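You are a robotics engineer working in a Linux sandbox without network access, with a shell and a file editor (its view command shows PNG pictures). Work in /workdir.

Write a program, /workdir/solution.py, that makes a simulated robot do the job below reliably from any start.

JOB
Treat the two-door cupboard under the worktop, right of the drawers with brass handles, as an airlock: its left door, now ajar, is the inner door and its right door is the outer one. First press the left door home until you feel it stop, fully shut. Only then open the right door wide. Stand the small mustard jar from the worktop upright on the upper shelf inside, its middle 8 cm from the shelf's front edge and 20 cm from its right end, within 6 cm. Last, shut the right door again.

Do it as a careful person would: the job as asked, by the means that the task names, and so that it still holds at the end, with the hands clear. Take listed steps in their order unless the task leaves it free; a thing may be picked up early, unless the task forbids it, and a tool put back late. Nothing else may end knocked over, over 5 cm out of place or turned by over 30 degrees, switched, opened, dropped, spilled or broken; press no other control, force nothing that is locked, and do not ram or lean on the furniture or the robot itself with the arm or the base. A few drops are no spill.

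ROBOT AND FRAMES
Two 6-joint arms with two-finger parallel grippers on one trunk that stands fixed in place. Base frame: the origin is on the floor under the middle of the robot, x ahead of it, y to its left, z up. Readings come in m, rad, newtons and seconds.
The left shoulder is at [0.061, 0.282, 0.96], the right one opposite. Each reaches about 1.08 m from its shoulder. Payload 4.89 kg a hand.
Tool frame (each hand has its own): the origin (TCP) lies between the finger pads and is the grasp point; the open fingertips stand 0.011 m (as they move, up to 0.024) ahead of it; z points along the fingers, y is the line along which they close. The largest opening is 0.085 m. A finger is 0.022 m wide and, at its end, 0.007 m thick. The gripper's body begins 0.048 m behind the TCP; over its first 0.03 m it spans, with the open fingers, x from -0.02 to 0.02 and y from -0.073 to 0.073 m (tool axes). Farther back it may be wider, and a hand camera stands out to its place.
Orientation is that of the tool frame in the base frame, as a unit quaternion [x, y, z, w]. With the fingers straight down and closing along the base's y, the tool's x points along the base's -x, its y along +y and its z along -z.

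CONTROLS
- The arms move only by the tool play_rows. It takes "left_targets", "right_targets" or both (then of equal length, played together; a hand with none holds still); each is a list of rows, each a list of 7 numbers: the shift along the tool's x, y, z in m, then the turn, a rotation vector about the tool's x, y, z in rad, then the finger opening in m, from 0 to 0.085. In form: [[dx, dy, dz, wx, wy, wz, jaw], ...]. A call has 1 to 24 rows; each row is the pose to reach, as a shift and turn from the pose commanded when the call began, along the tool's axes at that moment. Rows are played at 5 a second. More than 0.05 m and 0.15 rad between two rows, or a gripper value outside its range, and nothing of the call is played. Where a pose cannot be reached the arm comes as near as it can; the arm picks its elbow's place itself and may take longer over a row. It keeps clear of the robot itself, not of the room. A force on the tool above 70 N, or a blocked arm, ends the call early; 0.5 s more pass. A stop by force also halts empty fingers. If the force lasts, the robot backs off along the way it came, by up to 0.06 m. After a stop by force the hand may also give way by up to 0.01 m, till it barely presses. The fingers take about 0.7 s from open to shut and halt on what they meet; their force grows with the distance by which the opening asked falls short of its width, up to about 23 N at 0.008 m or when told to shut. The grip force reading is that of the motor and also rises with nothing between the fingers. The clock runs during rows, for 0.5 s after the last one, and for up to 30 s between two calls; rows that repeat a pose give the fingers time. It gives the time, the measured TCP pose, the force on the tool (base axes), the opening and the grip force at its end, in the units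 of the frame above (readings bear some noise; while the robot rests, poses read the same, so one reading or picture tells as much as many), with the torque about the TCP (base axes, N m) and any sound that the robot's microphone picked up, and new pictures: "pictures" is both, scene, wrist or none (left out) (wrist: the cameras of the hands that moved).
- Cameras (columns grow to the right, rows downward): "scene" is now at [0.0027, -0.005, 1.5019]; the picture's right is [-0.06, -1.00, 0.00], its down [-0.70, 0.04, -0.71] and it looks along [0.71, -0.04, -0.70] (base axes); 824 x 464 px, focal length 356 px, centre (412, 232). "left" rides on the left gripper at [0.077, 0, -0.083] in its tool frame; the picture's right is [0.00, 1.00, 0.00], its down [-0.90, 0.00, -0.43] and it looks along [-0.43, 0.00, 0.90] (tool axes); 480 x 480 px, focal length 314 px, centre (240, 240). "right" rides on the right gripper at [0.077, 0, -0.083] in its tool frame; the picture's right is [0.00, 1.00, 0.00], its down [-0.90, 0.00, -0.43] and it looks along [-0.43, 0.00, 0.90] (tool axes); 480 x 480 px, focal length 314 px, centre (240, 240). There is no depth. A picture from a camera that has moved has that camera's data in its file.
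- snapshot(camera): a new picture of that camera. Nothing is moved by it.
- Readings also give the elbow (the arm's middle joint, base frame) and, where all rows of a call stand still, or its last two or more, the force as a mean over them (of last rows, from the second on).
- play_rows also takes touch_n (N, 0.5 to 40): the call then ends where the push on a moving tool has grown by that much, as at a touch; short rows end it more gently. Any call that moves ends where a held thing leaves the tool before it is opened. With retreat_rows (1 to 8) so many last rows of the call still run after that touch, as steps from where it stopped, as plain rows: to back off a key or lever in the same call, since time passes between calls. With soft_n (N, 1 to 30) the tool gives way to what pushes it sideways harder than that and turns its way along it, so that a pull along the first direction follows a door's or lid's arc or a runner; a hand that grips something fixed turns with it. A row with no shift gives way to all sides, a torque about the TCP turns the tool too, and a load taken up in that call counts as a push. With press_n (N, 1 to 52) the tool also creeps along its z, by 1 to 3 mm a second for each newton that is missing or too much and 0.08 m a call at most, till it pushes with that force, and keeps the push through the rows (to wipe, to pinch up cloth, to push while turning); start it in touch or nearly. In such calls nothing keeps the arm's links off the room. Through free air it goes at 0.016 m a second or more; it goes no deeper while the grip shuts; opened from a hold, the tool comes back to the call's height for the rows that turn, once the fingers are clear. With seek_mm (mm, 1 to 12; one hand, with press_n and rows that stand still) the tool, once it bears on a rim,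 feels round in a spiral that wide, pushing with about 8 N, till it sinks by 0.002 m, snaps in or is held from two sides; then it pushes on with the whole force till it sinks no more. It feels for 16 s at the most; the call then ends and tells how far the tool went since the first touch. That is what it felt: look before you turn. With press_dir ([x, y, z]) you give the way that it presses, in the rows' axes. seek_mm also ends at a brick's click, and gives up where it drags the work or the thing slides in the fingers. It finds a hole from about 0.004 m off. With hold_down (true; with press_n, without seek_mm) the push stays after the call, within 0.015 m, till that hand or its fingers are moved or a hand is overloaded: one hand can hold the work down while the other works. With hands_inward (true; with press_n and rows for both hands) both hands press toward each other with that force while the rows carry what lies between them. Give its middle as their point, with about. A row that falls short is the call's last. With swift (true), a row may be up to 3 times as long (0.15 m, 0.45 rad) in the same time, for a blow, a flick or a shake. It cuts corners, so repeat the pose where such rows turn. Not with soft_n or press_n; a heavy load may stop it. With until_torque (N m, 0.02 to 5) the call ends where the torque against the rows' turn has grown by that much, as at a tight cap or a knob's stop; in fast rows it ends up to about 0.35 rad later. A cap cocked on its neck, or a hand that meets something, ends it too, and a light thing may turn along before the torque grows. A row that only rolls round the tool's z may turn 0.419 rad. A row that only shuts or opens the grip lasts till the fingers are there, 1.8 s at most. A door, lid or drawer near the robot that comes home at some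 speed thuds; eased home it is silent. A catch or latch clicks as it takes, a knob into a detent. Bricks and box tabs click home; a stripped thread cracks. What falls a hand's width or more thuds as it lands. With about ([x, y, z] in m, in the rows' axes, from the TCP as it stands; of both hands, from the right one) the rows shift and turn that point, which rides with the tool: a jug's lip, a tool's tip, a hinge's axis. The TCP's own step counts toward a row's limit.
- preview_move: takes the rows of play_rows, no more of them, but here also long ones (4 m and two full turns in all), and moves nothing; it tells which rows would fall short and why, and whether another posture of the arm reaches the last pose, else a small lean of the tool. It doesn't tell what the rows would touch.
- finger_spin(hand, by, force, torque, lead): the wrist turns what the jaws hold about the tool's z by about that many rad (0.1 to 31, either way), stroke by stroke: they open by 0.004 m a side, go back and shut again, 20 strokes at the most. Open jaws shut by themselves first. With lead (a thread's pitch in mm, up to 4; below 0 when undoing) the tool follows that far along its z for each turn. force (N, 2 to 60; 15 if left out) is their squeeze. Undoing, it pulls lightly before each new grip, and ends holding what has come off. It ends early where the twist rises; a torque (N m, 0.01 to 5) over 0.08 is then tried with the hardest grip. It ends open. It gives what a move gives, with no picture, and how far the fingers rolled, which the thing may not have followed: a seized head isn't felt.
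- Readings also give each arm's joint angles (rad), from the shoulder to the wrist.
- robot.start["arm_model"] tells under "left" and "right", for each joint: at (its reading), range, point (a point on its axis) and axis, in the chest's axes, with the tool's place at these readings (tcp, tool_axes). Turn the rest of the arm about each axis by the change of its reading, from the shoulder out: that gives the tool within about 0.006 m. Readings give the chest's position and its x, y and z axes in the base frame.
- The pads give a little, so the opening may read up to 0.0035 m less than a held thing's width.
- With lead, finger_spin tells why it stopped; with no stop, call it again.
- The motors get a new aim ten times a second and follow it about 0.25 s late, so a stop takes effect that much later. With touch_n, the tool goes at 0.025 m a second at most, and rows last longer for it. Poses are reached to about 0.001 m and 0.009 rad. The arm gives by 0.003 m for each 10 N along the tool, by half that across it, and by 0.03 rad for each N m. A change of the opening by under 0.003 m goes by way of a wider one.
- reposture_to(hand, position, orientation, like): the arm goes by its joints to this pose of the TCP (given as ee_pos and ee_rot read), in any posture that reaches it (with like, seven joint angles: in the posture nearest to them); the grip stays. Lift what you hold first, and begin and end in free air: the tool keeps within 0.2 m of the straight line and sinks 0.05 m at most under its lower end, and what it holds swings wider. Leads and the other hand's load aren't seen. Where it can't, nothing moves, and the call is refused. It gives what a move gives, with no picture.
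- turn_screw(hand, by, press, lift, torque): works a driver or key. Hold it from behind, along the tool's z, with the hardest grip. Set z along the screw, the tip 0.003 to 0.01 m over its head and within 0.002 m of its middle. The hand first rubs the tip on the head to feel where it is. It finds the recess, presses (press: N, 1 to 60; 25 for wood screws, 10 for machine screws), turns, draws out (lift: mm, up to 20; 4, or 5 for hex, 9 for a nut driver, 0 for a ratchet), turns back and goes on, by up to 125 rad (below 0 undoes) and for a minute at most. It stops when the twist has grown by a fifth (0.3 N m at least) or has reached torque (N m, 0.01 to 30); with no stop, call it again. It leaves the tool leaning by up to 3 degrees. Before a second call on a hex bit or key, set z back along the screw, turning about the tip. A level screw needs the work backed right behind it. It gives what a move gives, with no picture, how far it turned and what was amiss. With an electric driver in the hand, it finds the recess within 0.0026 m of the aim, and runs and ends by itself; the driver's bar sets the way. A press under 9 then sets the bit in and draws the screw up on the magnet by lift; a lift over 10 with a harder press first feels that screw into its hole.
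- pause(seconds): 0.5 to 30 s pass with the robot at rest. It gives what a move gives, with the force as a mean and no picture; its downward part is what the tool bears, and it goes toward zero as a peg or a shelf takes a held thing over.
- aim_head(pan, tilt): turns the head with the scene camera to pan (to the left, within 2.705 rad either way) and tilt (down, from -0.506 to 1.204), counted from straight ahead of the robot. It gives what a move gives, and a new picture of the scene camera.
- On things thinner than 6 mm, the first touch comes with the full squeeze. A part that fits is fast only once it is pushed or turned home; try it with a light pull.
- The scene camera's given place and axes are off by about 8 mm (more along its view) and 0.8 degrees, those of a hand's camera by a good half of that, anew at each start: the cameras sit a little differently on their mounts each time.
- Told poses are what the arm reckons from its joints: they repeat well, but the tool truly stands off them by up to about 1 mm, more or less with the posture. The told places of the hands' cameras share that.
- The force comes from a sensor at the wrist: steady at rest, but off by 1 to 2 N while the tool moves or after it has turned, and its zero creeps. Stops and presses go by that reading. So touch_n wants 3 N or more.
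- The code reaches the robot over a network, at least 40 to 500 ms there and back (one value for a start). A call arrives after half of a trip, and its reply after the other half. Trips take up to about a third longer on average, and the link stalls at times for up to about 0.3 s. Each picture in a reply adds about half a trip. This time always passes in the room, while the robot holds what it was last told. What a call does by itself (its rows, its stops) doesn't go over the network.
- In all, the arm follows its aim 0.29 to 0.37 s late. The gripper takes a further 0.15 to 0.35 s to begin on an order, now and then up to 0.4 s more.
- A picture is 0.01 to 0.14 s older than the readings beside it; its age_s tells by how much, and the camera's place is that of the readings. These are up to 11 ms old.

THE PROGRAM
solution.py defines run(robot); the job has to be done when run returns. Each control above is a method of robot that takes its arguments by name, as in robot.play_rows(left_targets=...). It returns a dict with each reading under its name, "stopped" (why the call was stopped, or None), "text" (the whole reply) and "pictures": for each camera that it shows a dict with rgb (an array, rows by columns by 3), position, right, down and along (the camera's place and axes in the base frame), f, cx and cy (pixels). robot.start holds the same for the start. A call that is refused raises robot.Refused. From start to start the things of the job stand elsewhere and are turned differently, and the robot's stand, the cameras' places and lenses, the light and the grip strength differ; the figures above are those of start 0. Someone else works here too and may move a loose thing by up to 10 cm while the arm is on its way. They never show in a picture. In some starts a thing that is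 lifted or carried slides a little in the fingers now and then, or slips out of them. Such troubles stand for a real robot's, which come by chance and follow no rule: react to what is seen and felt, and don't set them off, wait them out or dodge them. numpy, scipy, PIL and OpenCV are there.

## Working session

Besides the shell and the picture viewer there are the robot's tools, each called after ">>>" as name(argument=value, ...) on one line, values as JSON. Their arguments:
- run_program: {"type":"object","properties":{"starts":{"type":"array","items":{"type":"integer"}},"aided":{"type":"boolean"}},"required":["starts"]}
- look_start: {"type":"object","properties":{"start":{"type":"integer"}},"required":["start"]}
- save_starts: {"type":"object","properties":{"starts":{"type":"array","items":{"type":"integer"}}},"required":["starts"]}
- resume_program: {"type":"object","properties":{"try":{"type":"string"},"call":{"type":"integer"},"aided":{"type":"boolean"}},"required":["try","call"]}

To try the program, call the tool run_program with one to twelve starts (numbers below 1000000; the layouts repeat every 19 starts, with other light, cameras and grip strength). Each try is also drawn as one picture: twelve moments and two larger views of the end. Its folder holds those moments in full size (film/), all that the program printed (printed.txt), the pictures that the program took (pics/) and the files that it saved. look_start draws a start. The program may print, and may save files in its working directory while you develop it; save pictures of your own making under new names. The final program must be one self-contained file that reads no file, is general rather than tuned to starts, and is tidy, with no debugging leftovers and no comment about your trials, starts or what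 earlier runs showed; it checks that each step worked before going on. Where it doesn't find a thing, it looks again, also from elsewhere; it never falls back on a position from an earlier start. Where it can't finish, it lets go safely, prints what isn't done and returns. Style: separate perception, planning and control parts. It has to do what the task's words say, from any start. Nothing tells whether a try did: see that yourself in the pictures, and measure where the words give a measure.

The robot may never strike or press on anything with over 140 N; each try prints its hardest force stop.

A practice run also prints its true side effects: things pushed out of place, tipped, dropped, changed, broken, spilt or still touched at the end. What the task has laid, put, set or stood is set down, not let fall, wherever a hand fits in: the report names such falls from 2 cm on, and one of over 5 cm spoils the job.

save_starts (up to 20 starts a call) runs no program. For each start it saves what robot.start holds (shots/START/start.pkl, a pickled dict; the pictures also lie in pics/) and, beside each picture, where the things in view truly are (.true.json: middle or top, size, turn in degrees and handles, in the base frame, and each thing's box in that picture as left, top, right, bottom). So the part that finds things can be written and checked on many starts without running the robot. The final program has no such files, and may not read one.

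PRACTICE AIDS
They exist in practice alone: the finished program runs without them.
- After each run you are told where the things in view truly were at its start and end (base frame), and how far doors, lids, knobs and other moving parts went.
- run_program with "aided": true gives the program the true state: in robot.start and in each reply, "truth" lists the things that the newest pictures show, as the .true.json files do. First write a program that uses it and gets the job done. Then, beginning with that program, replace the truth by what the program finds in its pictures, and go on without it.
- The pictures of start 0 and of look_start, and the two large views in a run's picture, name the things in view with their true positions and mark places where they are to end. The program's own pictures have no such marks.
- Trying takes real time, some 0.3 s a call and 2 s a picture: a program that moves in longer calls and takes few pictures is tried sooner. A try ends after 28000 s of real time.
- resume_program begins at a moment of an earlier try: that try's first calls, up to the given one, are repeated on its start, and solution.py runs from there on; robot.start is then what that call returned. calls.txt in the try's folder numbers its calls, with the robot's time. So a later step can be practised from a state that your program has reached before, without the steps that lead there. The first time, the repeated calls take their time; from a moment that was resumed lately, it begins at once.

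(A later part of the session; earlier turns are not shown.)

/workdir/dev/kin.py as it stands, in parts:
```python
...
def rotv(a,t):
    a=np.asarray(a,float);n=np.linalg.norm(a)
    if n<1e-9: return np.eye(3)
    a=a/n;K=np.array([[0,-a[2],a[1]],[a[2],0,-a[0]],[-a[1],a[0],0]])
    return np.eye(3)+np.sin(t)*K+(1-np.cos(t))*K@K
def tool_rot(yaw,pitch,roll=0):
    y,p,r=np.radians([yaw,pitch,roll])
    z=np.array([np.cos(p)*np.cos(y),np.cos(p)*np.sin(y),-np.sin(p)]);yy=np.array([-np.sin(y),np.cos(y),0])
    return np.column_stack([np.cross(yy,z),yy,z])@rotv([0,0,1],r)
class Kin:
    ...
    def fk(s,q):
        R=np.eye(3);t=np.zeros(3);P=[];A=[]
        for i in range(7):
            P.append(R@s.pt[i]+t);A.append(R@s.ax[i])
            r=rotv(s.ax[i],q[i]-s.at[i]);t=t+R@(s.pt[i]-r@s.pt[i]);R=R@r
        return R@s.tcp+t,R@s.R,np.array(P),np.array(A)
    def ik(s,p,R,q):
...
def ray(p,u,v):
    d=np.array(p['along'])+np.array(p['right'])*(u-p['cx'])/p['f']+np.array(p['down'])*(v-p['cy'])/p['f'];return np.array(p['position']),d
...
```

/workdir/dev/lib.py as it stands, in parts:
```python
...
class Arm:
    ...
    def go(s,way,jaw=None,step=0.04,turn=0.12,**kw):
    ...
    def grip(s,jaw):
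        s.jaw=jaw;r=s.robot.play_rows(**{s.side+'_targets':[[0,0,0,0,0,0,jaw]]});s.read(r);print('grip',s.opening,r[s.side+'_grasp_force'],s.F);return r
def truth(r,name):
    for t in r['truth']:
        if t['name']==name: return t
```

```bash
cd /workdir/dev; cat > coll.py <<'E'
from kin import *
def caps(k,q):
    p,R,P,A=k.fk(q);base=np.array([P[0][0],P[0][1],0.96])
    a=P[1]-base;a/=np.linalg.norm(a)
    el=P[3];off=(P[1]-el)@a
    z=R[:,2];wc=p-0.242*z; l=(wc-P[5])/np.linalg.norm(wc-P[5])
    return dict(base=(base-[0,0,0.16],base+[0,0,0.02],0.065),sh=(base,P[1]+0.02*a,0.062),upper=(P[1],el+off*a,0.055),elbow=(el,el+(off+.02)*a,0.062),
      fore=(el,P[4],0.045),w1=(P[4]-0.015*a,P[5],0.043),w2=(P[5]-0.015*l,wc,0.043),w3=(wc-0.02*z,p-0.09*z,0.043),fing=(p-0.09*z,p-0.03*z,0.03),cam=(p-0.083*z,p-0.083*z+0.077*R[:,0],0.02))
T=np.linspace(0,1,14)[:,None]
def pts(c): return c[0]+(c[1]-c[0])*T
def cc(c1,c2): return np.linalg.norm(pts(c1)[:,None]-pts(c2)[None],axis=2).min()-c1[2]-c2[2]
def cbox(c,lo,hi,R=np.eye(3),o=np.zeros(3)):
    p=(pts(c)-o)@R;return np.linalg.norm(np.maximum(np.maximum(np.array(lo)-p,p-np.array(hi)),0),axis=1).min()-c[2]
def clear(k,q,X,Yh,th,thl=0,skip=('fing',)):
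    C=caps(k,q);out={}
    for a in ['base','sh','upper']:
        for b in ['w1','w2','w3','fing','cam']: out[a+'-'+b]=cc(C[a],C[b])
    for b in ['w3','fing','cam']: out['fore-'+b]=cc(C['fore'],C[b])+(0.02 if b=='w3' else 0)
    for n,c in C.items():
        if n in('base','sh'): continue
        out['plate-'+n]=cbox(c,[-0.12,-0.57,0],[0.165,0.57,0.797])
        out['mast-'+n]=cc(c,(np.array([-0.03,0,0.8]),np.array([-0.03,0,1.5]),0.04))
        if n in skip: continue
        out['top-'+n]=cbox(c,[X-0.04,-2,0.865],[X+1,2,0.9])
        out['rdoor-'+n]=cbox(c,[0,0,0.15],[0.018,0.398,0.865],rotv([0,0,1],np.radians(th)),np.array([X,Yh,0]))
        out['ldoor-'+n]=cbox(c,[0,-0.398,0.15],[0.018,0,0.865],rotv([0,0,-1],np.radians(thl)),np.array([X,Yh+0.797,0]))
        out['lbar-'+n]=cbox(c,[-0.044,-0.358,0.66],[0,-0.346,0.83],rotv([0,0,-1],np.radians(thl)),np.array([X,Yh+0.797,0]))
        out['rcab-'+n]=cbox(c,[X,-2,0],[X+1,Yh+0.018,0.87]);out['lcab-'+n]=cbox(c,[X,Yh+0.78,0],[X+1,2,0.87])
        out['shelf-'+n]=cbox(c,[X+0.03,Yh,0.49],[X+1,Yh+0.8,0.515])
    n=min(out,key=out.get);return out[n],n
STANDS=[(0.635,-0.149),(0.635,-0.249),(0.685,-0.249),(0.685,-0.198),(0.735,-0.249),(0.785,-0.299),(0.785,-0.199),(0.835,-0.249)]
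E
cat > s1.py <<'E'
from coll import *
k=Kin('right')
def run(X,Yh,pitch,d0,d1,flip,thmax,z=0.76):
    q=np.array([0.7,0.9,0,1.57,3.13,2.05,0.54])
    if flip: q=np.array([0.7,0.6,0,1.5,-0.3,-2.05,0.54-np.pi])
    worst=(9,'');
    for th in np.linspace(0,thmax,11):
        h=np.array([X,Yh,z])+rotv([0,0,1],np.radians(th))@[-0.038,0.352,0]
        q,e=k.ik(h,tool_rot(th+d0+(d1-d0)*th/thmax,pitch,180 if flip==2 else 0),q if th or flip<2 else q+[0,0,0,0,0,0,np.pi])
        if e>1e-3: return (-1,'reach',th)
        c=clear(k,q,X,Yh,th)
        if c[0]<worst[0]: worst=(round(float(c[0]),3),c[1],int(th))
    return worst
for flip in (0,1):
  for pitch in (20,35,45):
    for d1 in (-40,-20,0,20):
        print(flip,pitch,d1,[run(X,Yh,pitch,0,d1,flip,95) for X,Yh in [STANDS[0],STANDS[2],STANDS[7]]])
E
python3 s1.py | sed 's/np.float64//g'
```

```text
0 20 -40 [(-1, 'reach', (66.5)), (-1, 'reach', (57.0)), (-1, 'reach', (66.5))]
0 20 -20 [(-1, 'reach', (57.0)), (-1, 'reach', (47.5)), (0.025, 'plate-w1', 76)]
0 20 0 [(-1, 'reach', (57.0)), (-1, 'reach', (47.5)), (0.045, 'fore-w3', 57)]
0 20 20 [(-1, 'reach', (57.0)), (-0.01, 'plate-w2', 57), (0.048, 'fore-w3', 47)]
0 35 -40 [(-1, 'reach', (76.0)), (-1, 'reach', (66.5)), (0.036, 'plate-w1', 85)]
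0 35 -20 [(-1, 'reach', (76.0)), (-1, 'reach', (66.5)), (0.046, 'top-w3', 0)]
0 35 0 [(-1, 'reach', (76.0)), (-1, 'reach', (76.0)), (0.046, 'top-w3', 0)]
0 35 20 [(-0.021, 'plate-w2', 57), (0.013, 'plate-w2', 57), (0.046, 'top-w3', 0)]
0 45 -40 [(-1, 'reach', (85.5)), (-1, 'reach', (76.0)), (0.031, 'top-w3', 0)]
0 45 -20 [(-1, 'reach', (85.5)), (-1, 'reach', (76.0)), (0.031, 'top-w3', 0)]
0 45 0 [(-1, 'reach', (85.5)), (-1, 'reach', (76.0)), (0.031, 'top-w3', 0)]
0 45 20 [(0.019, 'plate-w2', 47), (0.03, 'upper-w2', 66), (0.031, 'top-w3', 0)]
1 20 -40 [(-1, 'reach', (66.5)), (-1, 'reach', (47.5)), (-1, 'reach', (38.0))]
1 20 -20 [(-1, 'reach', (47.5)), (-1, 'reach', (38.0)), (-1, 'reach', (28.5))]
1 20 0 [(-1, 'reach', (38.0)), (-1, 'reach', (28.5)), (-1, 'reach', (19.0))]
1 20 20 [(-1, 'reach', (38.0)), (-1, 'reach', (28.5)), (-1, 'reach', (19.0))]
1 35 -40 [(-1, 'reach', (66.5)), (-1, 'reach', (57.0)), (-1, 'reach', (38.0))]
1 35 -20 [(-1, 'reach', (57.0)), (-1, 'reach', (38.0)), (-1, 'reach', (28.5))]
1 35 0 [(-1, 'reach', (47.5)), (-1, 'reach', (38.0)), (-1, 'reach', (28.5))]
1 35 20 [(-1, 'reach', (38.0)), (-1, 'reach', (28.5)), (-1, 'reach', (19.0))]
1 45 -40 [(-1, 'reach', (66.5)), (-1, 'reach', (57.0)), (-1, 'reach', (0.0))]
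1 45 -20 [(-1, 'reach', (57.0)), (-1, 'reach', (47.5)), (-1, 'reach', (0.0))]
1 45 0 [(-1, 'reach', (47.5)), (-1, 'reach', (38.0)), (-1, 'reach', (0.0))]
1 45 20 [(-1, 'reach', (38.0)), (-1, 'reach', (28.5)), (-1, 'reach', (0.0))]
```

```bash
cd /workdir; cat > dev/e2.py <<'E'
def Rz(d): return Rot.from_euler('z',d,degrees=True).as_matrix()
def run(robot):
    L=Arm(robot,'left');R=Arm(robot,'right')
    d=truth(robot.start,'right crockery cupboard door');X,Yh,_=d['pivot'];Yc=Yh+0.3985
    L.go([([X-0.25,Yc+0.13,1.0],tool_rot(0,45)),([X-0.17,Yc+0.13,0.78],tool_rot(0,45))],jaw=0)
    L.go([([X,Yc+0.13,0.78],tool_rot(0,45))],step=0.01,touch_n=12)
    L.go([([X-0.15,Yc+0.13,0.78],tool_rot(0,45)),([X-0.15,Yc+0.3,1.05],tool_rot(0,60))],jaw=0.085)
    H=np.array([X,Yh,0])
    hp=lambda th,back=0:H+Rz(th)@[-0.038,0.352,0.755]-back*tool_rot(th,42)[:,2]
    R.go([([X-0.2,Yc-0.1,1.0],tool_rot(0,45)),(hp(0,0.1),tool_rot(0,42))],jaw=0.05)
    R.go([(hp(0),tool_rot(0,42))],step=0.01,touch_n=8)
    R.grip(0);robot.snapshot(camera='right')
    for a,b in [(0,2),(2,4),(4,8),(8,15),(15,30),(30,45)]:
        R.go([(hp(t),tool_rot(t,42)) for t in np.linspace(a,b,6)[1:]],soft_n=8)
        print(truth(robot.snapshot(camera='scene'),'right crockery cupboard door'))
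    R.grip(0.05)
    R.go([(hp(45,0.07),tool_rot(45,42))])
    tp=lambda th,z:H+Rz(th)@[0.009,0.28,z]
    R.go([(hp(45,0.07)+[0,0,0.16],tool_rot(45,60)),(tp(45,0.96),tool_rot(-45,90))],jaw=0.085)
    robot.snapshot(camera='right')
    R.go([(tp(45,0.845),tool_rot(-45,90))],step=0.01,touch_n=8)
    R.grip(0);R.grip(0.03)
    R.go([(tp(t,0.845),tool_rot(t-90,90)) for t in np.linspace(45,98,16)[1:]])
    R.grip(0);R.grip(0.085)
    print(truth(robot.aim_head(pan=0,tilt=0.85),'right crockery cupboard door'))
    L.go([([X-0.25,Yc,1.0],tool_rot(-15,45)),([X-0.2,Yc-0.1,0.8],tool_rot(-15,55))])
    robot.snapshot(camera='left')
    L.go([([X-0.1,Yc-0.15,0.65],tool_rot(-15,45))])
    robot.snapshot(camera='left')
    L.go([([X-0.1,Yc-0.15,0.80],tool_rot(-25,70))])
    robot.snapshot(camera='left')
    print(truth(robot.snapshot(camera='scene'),'right crockery cupboard door'))
    L.go([([X-0.2,Yc-0.1,0.8],tool_rot(-15,55)),([X-0.2,Yc+0.1,1.05],tool_rot(-10,55))])
    J=np.array(truth(robot.start,'mustard jar')['centre'])
    L.go([(J+[-0.12,0.02,0.1],tool_rot(-10,55))]);robot.snapshot(camera='left')
    L.go([(J+[-0.08,0.014,0.03],tool_rot(-10,40))]);robot.snapshot(camera='left')
E
cat dev/lib.py dev/e2.py > solution.py
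```

```text
(no output)
```

>>> run_program(starts=[0], aided=true)

```text
start 0: the program ran to its end; ended at 72 s after 42 calls; force stops 0; side effects: none; picture: runs/004_start0/film.png
truly, at the start (base frame, m): left crockery cupboard door middle [0.725, 0.358, 0.511], turned to 20.0 degrees (shut 0.0, open 108.0); right crockery cupboard door middle [0.794, -0.049, 0.511], turned to 0.0 degrees (shut 0.0, open 108.0); mustard jar middle [1.015, 0.189, 0.943], turned -92.0 degrees; wire hook hanger middle [0.898, -0.35, 0.945], turned -90.0 degrees; lid middle [1.015, 0.189, 0.983], turned -92.0 degrees; radish sprout middle [0.931, -0.41, 0.967], turned -68.0 degrees
truly, at the end (base frame, m): left crockery cupboard door middle [0.794, 0.349, 0.511], turned to -0.0 degrees (shut 0.0, open 108.0); right crockery cupboard door middle [0.586, -0.268, 0.511], turned to 98.0 degrees (shut 0.0, open 108.0); mustard jar middle [1.015, 0.189, 0.943], turned -92.0 degrees; top crockery cupboard shelf top [1.082, 0.15, 0.52], turned -90.0 degrees; lid middle [1.015, 0.189, 0.983], turned -92.0 degrees; steel measuring cup middle [1.11, 0.325, 0.932], turned -90.0 degrees; big measuring spoon middle [1.065, 0.502, 0.909], turned -90.0 degrees; grey bowl middle [1.214, 0.08, 0.946], turned -90.0 degrees; small measuring spoon middle [1.125, 0.503, 0.906], turned -90.0 degrees; salt dish middle [1.319, 0.31, 0.923], turned -90.0 degrees; wire hook hanger middle [0.898, -0.35, 0.945], turned -90.0 degrees; teaspoon middle [1.339, 0.215, 0.907], turned -5.0 degrees
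truly, parts that move: left crockery cupboard door turns from 0 (shut) to 108 (open) degrees: 20 at the start, -0 to 20 on the way, -0 at the end; right crockery cupboard door turns from 0 (shut) to 108 (open) degrees: 0 at the start, 0 to 98 on the way, 98 at the end
right crockery cupboard door', 'centre': [0.65, -0.102, 0.511], 'handles': [[0.509, -0.027, 0.747]], 'moves': 'turns', 'axis': [0.0, 0.0, 1.0], 'pivot': [0.785, -0.249, 0.509], 'now': 45.0, 'shut_open': [0.0, 108.0]}
grip 0.0503 0.0 [0.9 0.  0.2]
right t 36.9 at [ 0.4734 -0.063   0.7996] want [ 0.4724 -0.0638  0.8018] F [0.1 0.8 0.3] open 0.0503 q [0.307, 0.705, 0.0, 2.449, 3.932, 1.229, -0.33] stopped None []
right t 41.4 at [ 0.5938 -0.0444  0.96  ] want [ 0.5934 -0.0446  0.96  ] F [-1.8  2.9 -1.5] open 0.0851 q [0.407, 0.428, 0.0, 1.52, 1.939, 1.569, 1.192] stopped None []
right t 46.8 at [ 0.5937 -0.0442  0.8445] want [ 0.5934 -0.0446  0.845 ] F [ 0.3 -0.6 -0.2] open 0.0851 q [0.408, 0.557, 0.0, 1.653, 2.21, 1.574, 1.19] stopped None []
grip 0.0181 22.7 [ 1.6 -1.3  0. ]
grip 0.03 0.1 [ 0.5 -0.3 -0.4]
right t 53.8 at [ 0.5065 -0.2791  0.8458] want [ 0.5065 -0.2791  0.845 ] F [ 0.1 -0.9  1.6] open 0.03 q [0.014, 0.197, 0.0, 2.204, 2.407, 1.569, -0.124] stopped None []
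grip 0.0181 22.7 [-1.   0.   1.2]
grip 0.0851 0.0 [ 0.3 -0.4  1.4]
{'name': 'right crockery cupboard door', 'centre': [0.586, -0.268, 0.511], 'handles': [[0.442, -0.335, 0.747]], 'moves': 'turns', 'axis': [0.0, 0.0, 1.0], 'pivot': [0.785, -0.249, 0.509], 'now': 98.0, 'shut_open': [0.0, 108.0]}
left t 61.3 at [0.5844 0.0486 0.8007] want [0.585  0.0495 0.8   ] F [0.3 0.  0. ] open 0.0847 q [0.445, 0.642, 0.0, 2.08, 3.325, 1.672, 0.155] stopped None []
left t 63.1 at [ 0.6847 -0.0009  0.6505] want [ 6.85e-01 -5.00e-04  6.50e-01] F [ 0.2  0.8 -0.4] open 0.0847 q [0.459, 1.166, 0.0, 1.672, 3.608, 1.71, 0.138] stopped None []
left t 64.7 at [0.6846 0.0011 0.8003] want [ 6.85e-01 -5.00e-04  8.00e-01] F [ 0.5  0.7 -0.4] open 0.0847 q [0.408, 0.744, 0.0, 1.625, 2.723, 1.559, -0.028] stopped None []
{'name': 'right crockery cupboard door', 'centre': [0.586, -0.268, 0.511], 'handles': [[0.442, -0.335, 0.747]], 'moves': 'turns', 'axis': [0.0, 0.0, 1.0], 'pivot': [0.785, -0.249, 0.509], 'now': 98.0, 'shut_open': [0.0, 108.0]}
left t 67.9 at [0.5849 0.2496 1.0491] want [0.585  0.2495 1.05  ] F [ 0.5  0.  -0.6] open 0.0847 q [0.028, -0.073, 0.0, 2.157, 2.688, 1.482, -0.119] stopped None []
left t 70.2 at [0.8953 0.2085 1.0442] want [0.895 0.209 1.043] F [ 0.5  0.  -0.5] open 0.0847 q [0.077, 0.641, 0.0, 1.227, 2.477, 1.52, -0.084] stopped None []
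left t 71.7 at [0.9351 0.2037 0.9731] want [0.935 0.203 0.973] F [ 0.3  0.3 -0.2] open 0.0847 q [0.072, 0.799, 0.0, 1.319, 2.988, 1.492, -0.066] stopped None []
```

```bash
cd /workdir/runs/004_start0; head -22 printed.txt | sed -e "s/{'name.*'now'/now/" -e 's/q \[[^]]*\]//' | cut -c1-200; ls pics | grep png | tr '\n' ' '; cd pics; python3 -c "
import cv2,numpy as np,glob
f=sorted(glob.glob('*left.png'))[1:]+sorted(glob.glob('*right.png'))[-1:];print(f)
im=[cv2.imread(x)[::-1,::-1] for x in f]
cv2.imwrite('/workdir/v.png',np.vstack([np.hstack(im[:3]),np.hstack(im[3:6])]))"
```

```text
left t 3.3 at [0.6147 0.2799 0.7803] want [0.615  0.2795 0.78  ] F [ 0.3  0.2 -0.3] open 0.0  stopped None []
left t 10.2 at [0.7603 0.2798 0.7805] want [0.785  0.2795 0.78  ] F [-1.1  0.2 -0.4] open 0.0  stopped stopped in row 17 (left hand): the force on the tool changed by as much as was asked; the command
left t 13.3 at [0.6338 0.449  1.0495] want [0.635  0.4495 1.05  ] F [ 0.4 -0.3 -0.8] open 0.0847  stopped None []
right t 16.9 at [0.6721 0.1023 0.8211] want [0.6727 0.103  0.8219] F [ 1.7 -2.6 -0.4] open 0.05  stopped None []
right t 21.6 at [0.747  0.1035 0.7557] want [0.747 0.103 0.755] F [ 0.   0.6 -0.4] open 0.05  stopped None []
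grip 0.0115 23.2 [ 0.6 -0.1 -0.2]
right t 25.0 at [0.7354 0.1017 0.7558] want [0.7347 0.1015 0.755 ] F [ 3.9 -1.9  2.4] open 0.0115  stopped None []
now: 1.8, 'shut_open': [0.0, 108.0]}
right t 26.8 at [0.7226 0.0996 0.7561] want [0.7225 0.0995 0.755 ] F [2.6 0.  3.9] open 0.0115  stopped None []
now: 4.0, 'shut_open': [0.0, 108.0]}
right t 28.5 at [0.6978 0.0943 0.7559] want [0.6984 0.0943 0.755 ] F [1.  0.2 6.4] open 0.0115  stopped None []
now: 8.1, 'shut_open': [0.0, 108.0]}
right t 30.3 at [0.6572 0.0815 0.7557] want [0.6572 0.0812 0.755 ] F [ 1.3 -1.5  5.6] open 0.0115  stopped None []
now: 15.0, 'shut_open': [0.0, 108.0]}
right t 32.1 at [0.5755 0.0365 0.7556] want [0.5761 0.0368 0.755 ] F [-0.2 -0.5  4.8] open 0.0115  stopped None []
now: 30.1, 'shut_open': [0.0, 108.0]}
right t 33.9 at [ 0.5091 -0.027   0.7556] want [ 0.5092 -0.027   0.755 ] F [0.3 1.1 5.5] open 0.0115  stopped None []
now: 45.0, 'shut_open': [0.0, 108.0]}
grip 0.0503 0.0 [0.9 0.  0.2]
right t 36.9 at [ 0.4734 -0.063   0.7996] want [ 0.4724 -0.0638  0.8018] F [0.1 0.8 0.3] open 0.0503  stopped None []
right t 41.4 at [ 0.5938 -0.0444  0.96  ] want [ 0.5934 -0.0446  0.96  ] F [-1.8  2.9 -1.5] open 0.0851  stopped None []
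right t 46.8 at [ 0.5937 -0.0442  0.8445] want [ 0.5934 -0.0446  0.845 ] F [ 0.3 -0.6 -0.2] open 0.0851  stopped None []
000_left.png 000_right.png 000_scene.png 010_right.png 012_scene.png 014_scene.png 016_scene.png 018_scene.png 020_scene.png 022_scene.png 027_right.png 036_scene.png 038_left.png 041_left.png 043_left.png 044_scene.png 048_left.png 050_left.png ['038_left.png', '041_left.png', '043_left.png', '048_left.png', '050_left.png', '027_right.png']
```

View /workdir/v.png

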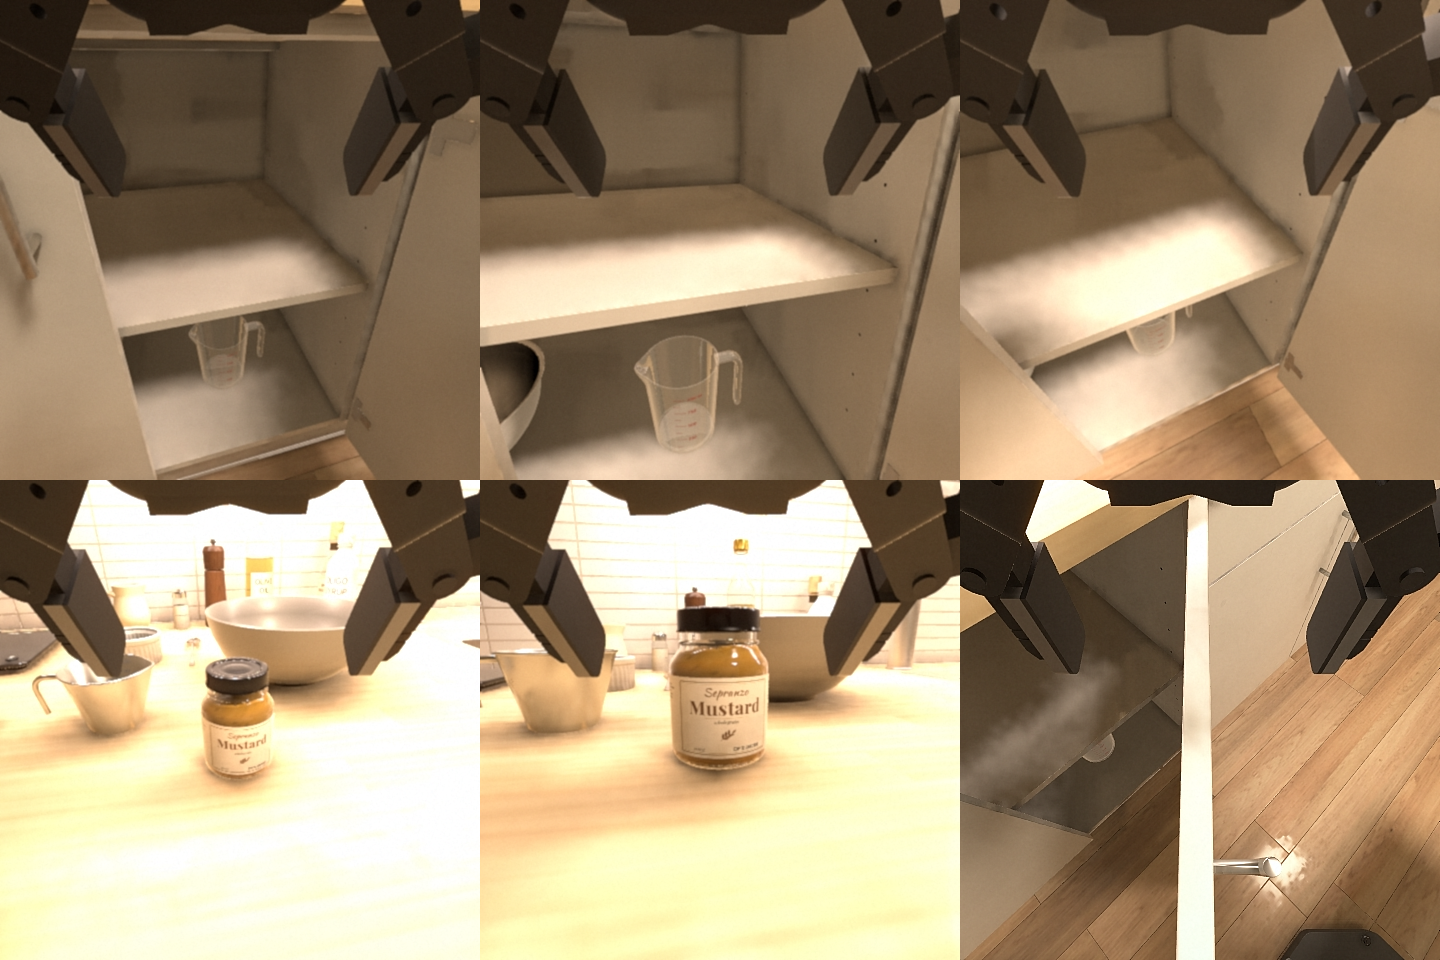

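View /workdir/runs/004_start0/film.png

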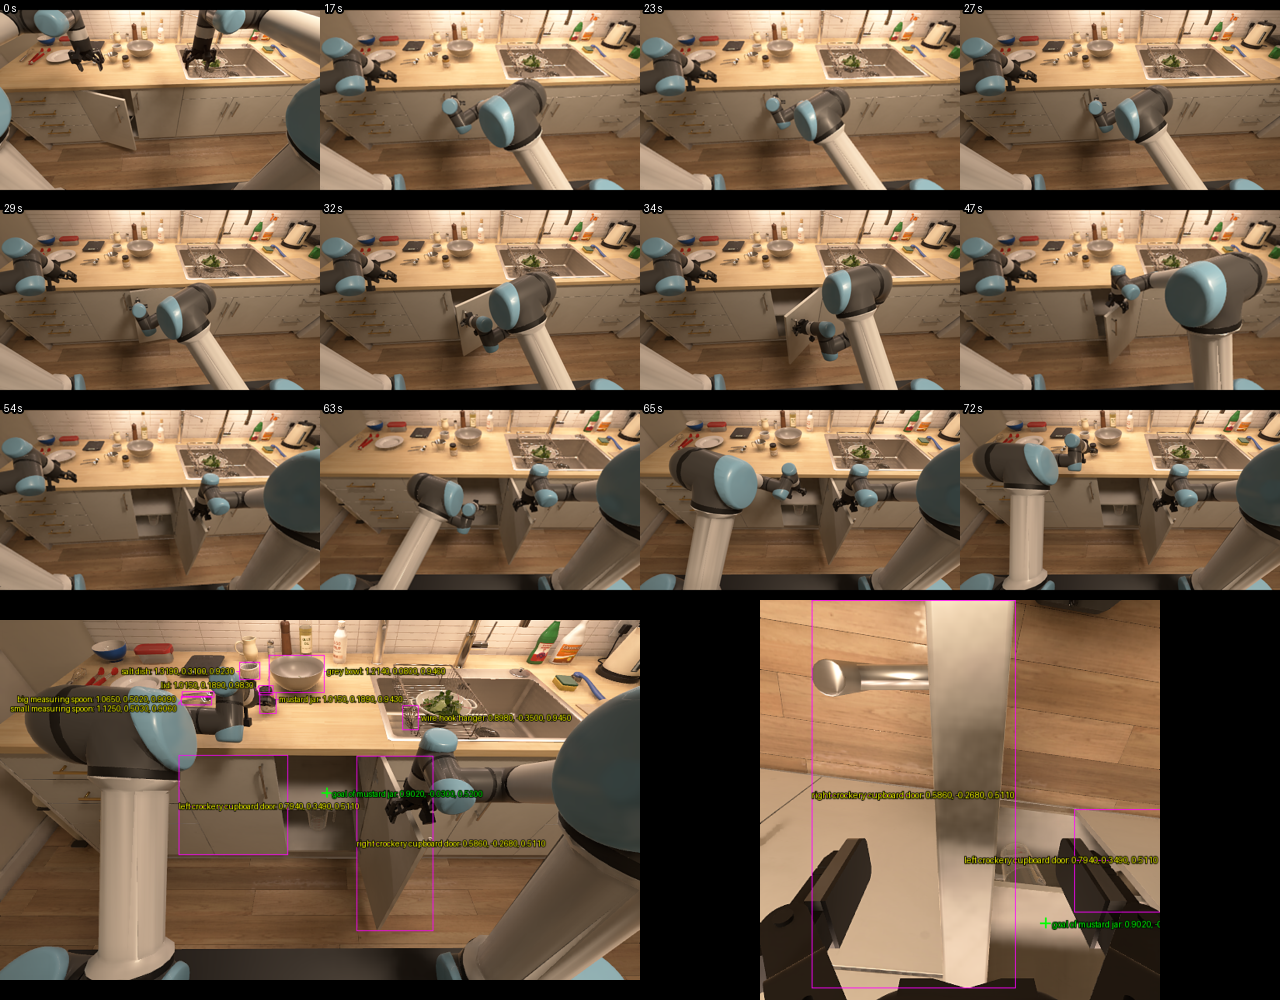

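```bash
cd /workdir/dev; cat > s2.py <<'E'
from coll import *
k=Kin('left')
ST=STANDS+[(0.835,-0.299),(0.635,-0.299)]
def run(X,Yh,pitch,yaw,dx=0.117,dy=0.219):
    q=np.array([0.459,1.166,0.0,1.672,3.608,1.71,0.138]);worst=(9,'')
    G=np.array([X+dx,Yh+dy,0.52+0.05])
    for p in [[X-0.12,Yh+0.25,0.70],[X-0.05,Yh+0.24,0.62],G+[0,0,0.03],G]:
        q,e=k.ik(np.array(p),tool_rot(yaw,pitch),q)
        if e>1e-3: return ('reach',round(e,3))
        c=clear(k,q,X,Yh,98,skip=('fing','cam'))
        if c[0]<worst[0]: worst=(round(float(c[0]),3),c[1])
    return worst+(round(float(q[3]),2),)
for pitch in (35,42,50):
    for yaw in (-30,-20,-10,0):
        print(pitch,yaw,[run(X,Yh,pitch,yaw) for X,Yh in [ST[0],ST[2],ST[7],ST[8]]])
E
python3 s2.py | sed 's/np.float64//g'
python3 -c "
from kin import *;import json
p=json.load(open('../runs/004_start0/pics/050_left.json'))
n=np.array(p['along']).copy();n[2]=0;n/=np.linalg.norm(n);J=np.array([1.015,0.189,0])
def h(u,v):
    o,d=ray(p,479-(u-480),479-(v-480));t=((J-o)@n)/(d@n);X=o+d*t;return (X-J)@np.array([-n[1],n[0],0]),X[2]
for uv in [(678,610),(760,610),(678,630),(683,642),(672,660),(769,660),(674,750),(765,750),(680,760)]: print(uv,np.round(h(*uv),4))
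"
```

```text
35 -30 [(-0.003, 'lbar-fore', 1.49), (-0.022, 'lbar-fore', 1.16), (-0.013, 'lbar-fore', 0.37), ('reach', (0.041))]
35 -20 [(-0.001, 'lbar-w1', 1.47), (-0.02, 'lbar-w1', 1.13), (-0.009, 'lbar-w1', 0.33), ('reach', (0.013))]
35 -10 [(0.01, 'lbar-w1', 1.45), (-0.002, 'lbar-w1', 1.09), (0.006, 'lbar-w1', 0.2), ('reach', (0.074))]
35 0 [(0.033, 'lbar-w1', 1.4), (0.027, 'lbar-w1', 1.03), ('reach', (0.035)), ('reach', (0.126))]
42 -30 [(-0.012, 'lbar-fore', 1.52), (-0.031, 'lbar-fore', 1.18), (-0.021, 'lbar-fore', 0.42), ('reach', (0.055))]
42 -20 [(-0.009, 'lbar-w1', 1.5), (-0.029, 'lbar-w1', 1.16), (-0.017, 'lbar-w1', 0.39), ('reach', (0.072))]
42 -10 [(0.004, 'lbar-w1', 1.48), (-0.008, 'lbar-w1', 1.13), (-0.0, 'lbar-w1', 0.29), ('reach', (0.102))]
42 0 [(0.026, 'lbar-w1', 1.44), (0.02, 'lbar-w1', 1.07), ('reach', (0.032)), ('reach', (0.138))]
50 -30 [(-0.027, 'lbar-w1', 1.52), (-0.044, 'lbar-fore', 1.19), (-0.035, 'lbar-w1', 0.39), ('reach', (0.116))]
50 -20 [(-0.021, 'lbar-w1', 1.51), (-0.037, 'lbar-w1', 1.17), (-0.029, 'lbar-w1', 0.36), ('reach', (0.024))]
50 -10 [(-0.004, 'lbar-w1', 1.49), (-0.011, 'lbar-w1', 1.14), (-0.007, 'lbar-w1', 0.28), ('reach', (0.163))]
50 0 [(0.019, 'lbar-w1', 1.46), (0.006, 'ldoor-w1', 1.09), ('reach', (0.022)), ('reach', (0.191))]
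(678, 610) [0.0241 0.9835]
(760, 610) [-0.0239  0.9835]
(678, 630) [0.0245 0.9722]
(683, 642) [0.0217 0.9653]
(672, 660) [0.0287 0.9547]
(769, 660) [-0.0303  0.9547]
(674, 750) [0.0295 0.8967]
(765, 750) [-0.03    0.8967]
(680, 760) [0.0258 0.8897]
```

```bash
cd /workdir/dev; cat > s3.py <<'E'
from coll import *
import itertools
k=Kin('left')
ST=STANDS+[(0.835,-0.299),(0.635,-0.299)]
def run(X,Yh,pitch,yaw,flip,dx=0.117,dy=0.219,h=0.05):
    q=np.array([0.459,1.166,0.0,1.672,3.608,1.71,0.138]);worst=(9,'')
    if flip: q=np.array([0.459,1.0,0.0,1.5,1.0,-1.71,0.])
    G=np.array([X+dx,Yh+dy,0.52+h])
    for p in [G+[-0.15,0,0.05],G+[0,0,0.03],G]:
        q,e=k.ik(np.array(p),tool_rot(yaw,pitch,180*flip),q)
        if e>1e-3: return (-1,'reach',0)
        c=clear(k,q,X,Yh,98,skip=('fing','cam'))
        if c[0]<worst[0]: worst=(round(float(c[0]),3),c[1])
    return worst+(round(float(q[3]),2),)
for X,Yh in [ST[7],ST[2]]:
  for dx,dy in [(0.117,0.219),(0.097,0.219),(0.097,0.2)]:
    for flip in (0,1):
        res=[(run(X,Yh,p,y,flip,dx,dy),p,y) for p in ((25,30,35,40,50,60,70) if not flip else (0,8,15,25,35)) for y in (-20,-10,-5,0,5,10,20,30)]
        res.sort(key=lambda r:-r[0][0]);print(X,dx,dy,flip,res[:4])
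E
python3 s3.py | sed 's/np.float64//g'
```

```text
0.835 0.117 0.219 0 [((0.014, 'lbar-w1', 0.18), 40, -5), ((0.006, 'lbar-w1', 0.2), 35, -10), ((0.005, 'lbar-w1', 0.2), 50, -5), ((0.002, 'lbar-w1', 0.23), 30, -20)]
0.835 0.117 0.219 1 [((0.01, 'lbar-w1', 0.06), 8, -10), ((0.009, 'lbar-w1', 0.22), 0, -10), ((-0.022, 'lbar-w1', 0.39), 0, -20), ((-0.029, 'lbar-w1', 0.15), 15, -20)]
0.835 0.097 0.219 0 [((0.048, 'lbar-w1', 0.26), 40, 5), ((0.042, 'lbar-w1', 0.29), 35, 0), ((0.039, 'lbar-w1', 0.27), 30, -5), ((0.037, 'lbar-w1', 0.36), 40, 0)]
0.835 0.097 0.219 1 [((0.028, 'shelf-w3', 0.27), 8, -5), ((0.017, 'shelf-w3', 0.35), 0, -5), ((0.017, 'shelf-w3', 0.12), 0, 0), ((0.016, 'shelf-w3', 0.45), 0, -10)]
0.835 0.097 0.2 0 [((0.048, 'plate-upper', 0.2), 40, 0), ((0.043, 'lbar-w1', 0.23), 35, -5), ((0.038, 'lbar-w1', 0.31), 40, -5), ((0.037, 'plate-upper', 0.2), 30, -10)]
0.835 0.097 0.2 1 [((0.028, 'shelf-w3', 0.25), 8, -10), ((0.016, 'shelf-w3', 0.33), 0, -10), ((0.016, 'shelf-w3', 0.13), 0, -5), ((0.0, 'lbar-w1', 0.48), 0, -20)]
0.685 0.117 0.219 0 [((0.061, 'ldoor-w1', 0.86), 35, 20), ((0.059, 'rdoor-w3', 0.76), 35, 30), ((0.057, 'shelf-w3', 0.79), 30, 20), ((0.055, 'rdoor-w3', 0.68), 30, 30)]
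0.685 0.117 0.219 1 [((0.025, 'shelf-w3', 0.96), 8, 0), ((0.025, 'shelf-w3', 0.88), 8, 5), ((0.025, 'shelf-w3', 0.77), 8, 10), ((0.018, 'top-fore', 0.71), 15, 10)]
0.685 0.097 0.219 0 [((0.064, 'shelf-w3', 0.94), 35, 20), ((0.062, 'ldoor-w1', 0.99), 40, 20), ((0.06, 'fore-w3', 0.85), 35, 30), ((0.06, 'top-w3', 0.9), 40, 30)]
0.685 0.097 0.219 1 [((0.028, 'shelf-w3', 1.1), 8, -5), ((0.028, 'shelf-w3', 1.03), 8, 0), ((0.028, 'shelf-w3', 0.95), 8, 5), ((0.026, 'fore-cam', 0.86), 8, 10)]
0.685 0.097 0.2 0 [((0.067, 'top-w3', 0.93), 40, 20), ((0.064, 'shelf-w3', 0.97), 35, 10), ((0.064, 'shelf-w3', 0.88), 35, 20), ((0.059, 'ldoor-w1', 1.01), 40, 10)]
0.685 0.097 0.2 1 [((0.028, 'shelf-w3', 1.04), 8, -5), ((0.028, 'shelf-w3', 0.97), 8, 0), ((0.028, 'shelf-w3', 0.88), 8, 5), ((0.027, 'ldoor-w1', 1.1), 8, -10)]
```

```bash
cd /workdir/dev; cat > s4.py <<'E'
from coll import *
ST=STANDS+[(0.835,-0.299),(0.635,-0.299),(0.835,-0.149),(0.635,-0.1)]
K={s:Kin(s) for s in('left','right')}
def dp(X,Yh,side,a,r,out,z):
    a=np.radians(a);H=np.array([X,Yh+0.3985+side*0.3985,z]);return H+r*np.array([-np.sin(a),-side*np.cos(a),0])-out*np.array([np.cos(a),-side*np.sin(a),0])
def push(arm,side,a0,r,z,pitch,yaw,follow):
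    k=K[arm];res=[]
    for X,Yh in ST:
        q=k.at.copy();worst=(9,'')
        for a,out,zz in [(a0,0.07,1.0),(a0,0.07,0.88),(a0,0.07,z),(a0/2,0.025,z),(0,0.025,z),(0,0.1,z)]:
            q,e=k.ik(dp(X,Yh,side,a,r,out,zz),tool_rot(yaw-side*a*follow,pitch),q)
            if e>1e-3: worst=(-1,'reach');break
            c=clear(k,q,X,Yh,a if side<0 else 0,a if side>0 else 0)
            if c[0]<worst[0]: worst=(round(float(c[0]),3),c[1])
        res.append(worst+(X,Yh))
    return min(res)
for arm in K:
    res=[(push(arm,1,20,0.26,z,p,y,0),z,p,y) for z in (0.7,0.78) for p in (35,45,55) for y in (-20,0,20,35)]
    res.sort(reverse=True);print('left door',arm,res[:4])
for arm in K:
    res=[(push(arm,-1,35,0.24,z,p,y,f),z,p,y,f) for z in (0.72,0.78) for p in (35,45) for y in (-10,10,25) for f in (0,1)]
    res.sort(reverse=True);print('right door',arm,res[:4])
k=K['right']
def pull(pitch,z,d0,d1,am):
    res=[]
    for X,Yh in ST:
        q=k.at.copy();worst=(9,'')
        for a,back,up in [(0,0.1,0.2),(0,0.1,0),(0,0,0),(am/2,0,0),(am,0,0),(am,0.05,0),(am,0.05,0.15)]:
            R=tool_rot(a+d0+(d1-d0)*a/am,pitch)
            q,e=k.ik(dp(X,Yh,-1,a,0.352,0.038,z+up)-back*R[:,2],R,q)
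            if e>1e-3: worst=(-1,'reach');break
            c=clear(k,q,X,Yh,a)
            if c[0]<worst[0]: worst=(round(float(c[0]),3),c[1])
        res.append(worst+(X,Yh))
    return min(res)
for am in (35,45):
    res=[(pull(p,z,d,d,am),p,z,d) for p in (35,42,48) for z in(0.735,0.755) for d in (0,10,20,30)]
    res.sort(reverse=True);print('pull',am,res[:5]);print([r for r in res if r[3]==0][:2])
E
time python3 s4.py | sed 's/np.float64//g'
```

```text
left door left [((0.028, 'plate-w1', 0.635, -0.149), 0.7, 55, -20), ((0.019, 'plate-w1', 0.635, -0.1), 0.7, 55, 20), ((0.014, 'plate-w1', 0.635, -0.1), 0.7, 55, 0), ((0.01, 'top-w3', 0.635, -0.299), 0.78, 45, 0)]
left door right [((-1, 'reach', 0.835, -0.149), 0.78, 55, 35), ((-1, 'reach', 0.835, -0.149), 0.78, 45, 35), ((-1, 'reach', 0.835, -0.149), 0.78, 45, 20), ((-1, 'reach', 0.835, -0.149), 0.78, 35, 35)]
right door left [((0.04, 'rdoor-w3', 0.635, -0.299), 0.72, 45, 25, 1), ((0.038, 'mast-elbow', 0.635, -0.299), 0.72, 45, 10, 1), ((0.033, 'mast-elbow', 0.635, -0.299), 0.72, 35, 25, 1), ((0.032, 'plate-w2', 0.635, -0.1), 0.72, 45, 25, 0)]
right door right [((0.04, 'rdoor-w3', 0.635, -0.299), 0.72, 45, 25, 1), ((0.033, 'plate-fore', 0.635, -0.299), 0.72, 35, 25, 1), ((0.025, 'plate-w2', 0.635, -0.299), 0.72, 45, 10, 1), ((0.024, 'top-w3', 0.635, -0.299), 0.78, 35, 10, 1)]
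pull 35 [((0.037, 'plate-w2', 0.635, -0.299), 42, 0.735, 30), ((0.036, 'top-w3', 0.635, -0.299), 48, 0.735, 30), ((0.034, 'plate-w2', 0.635, -0.299), 48, 0.735, 20), ((0.032, 'top-w3', 0.635, -0.299), 42, 0.755, 30), ((0.029, 'top-w3', 0.635, -0.299), 48, 0.755, 10)]
[((0.026, 'plate-w2', 0.635, -0.299), 48, 0.755, 0), ((0.009, 'plate-w2', 0.635, -0.299), 48, 0.735, 0)]
pull 45 [((0.036, 'top-w3', 0.635, -0.299), 48, 0.735, 30), ((0.032, 'top-w3', 0.635, -0.299), 42, 0.755, 30), ((0.027, 'top-w3', 0.635, -0.299), 48, 0.755, 20), ((0.027, 'plate-w2', 0.635, -0.249), 48, 0.755, 10), ((0.024, 'plate-w2', 0.635, -0.249), 42, 0.735, 30)]
[((0.019, 'plate-w2', 0.635, -0.249), 48, 0.755, 0), ((-0.0, 'plate-w2', 0.635, -0.249), 48, 0.735, 0)]
real	0m48.986s
user	0m49.012s
sys	0m0.112s
```

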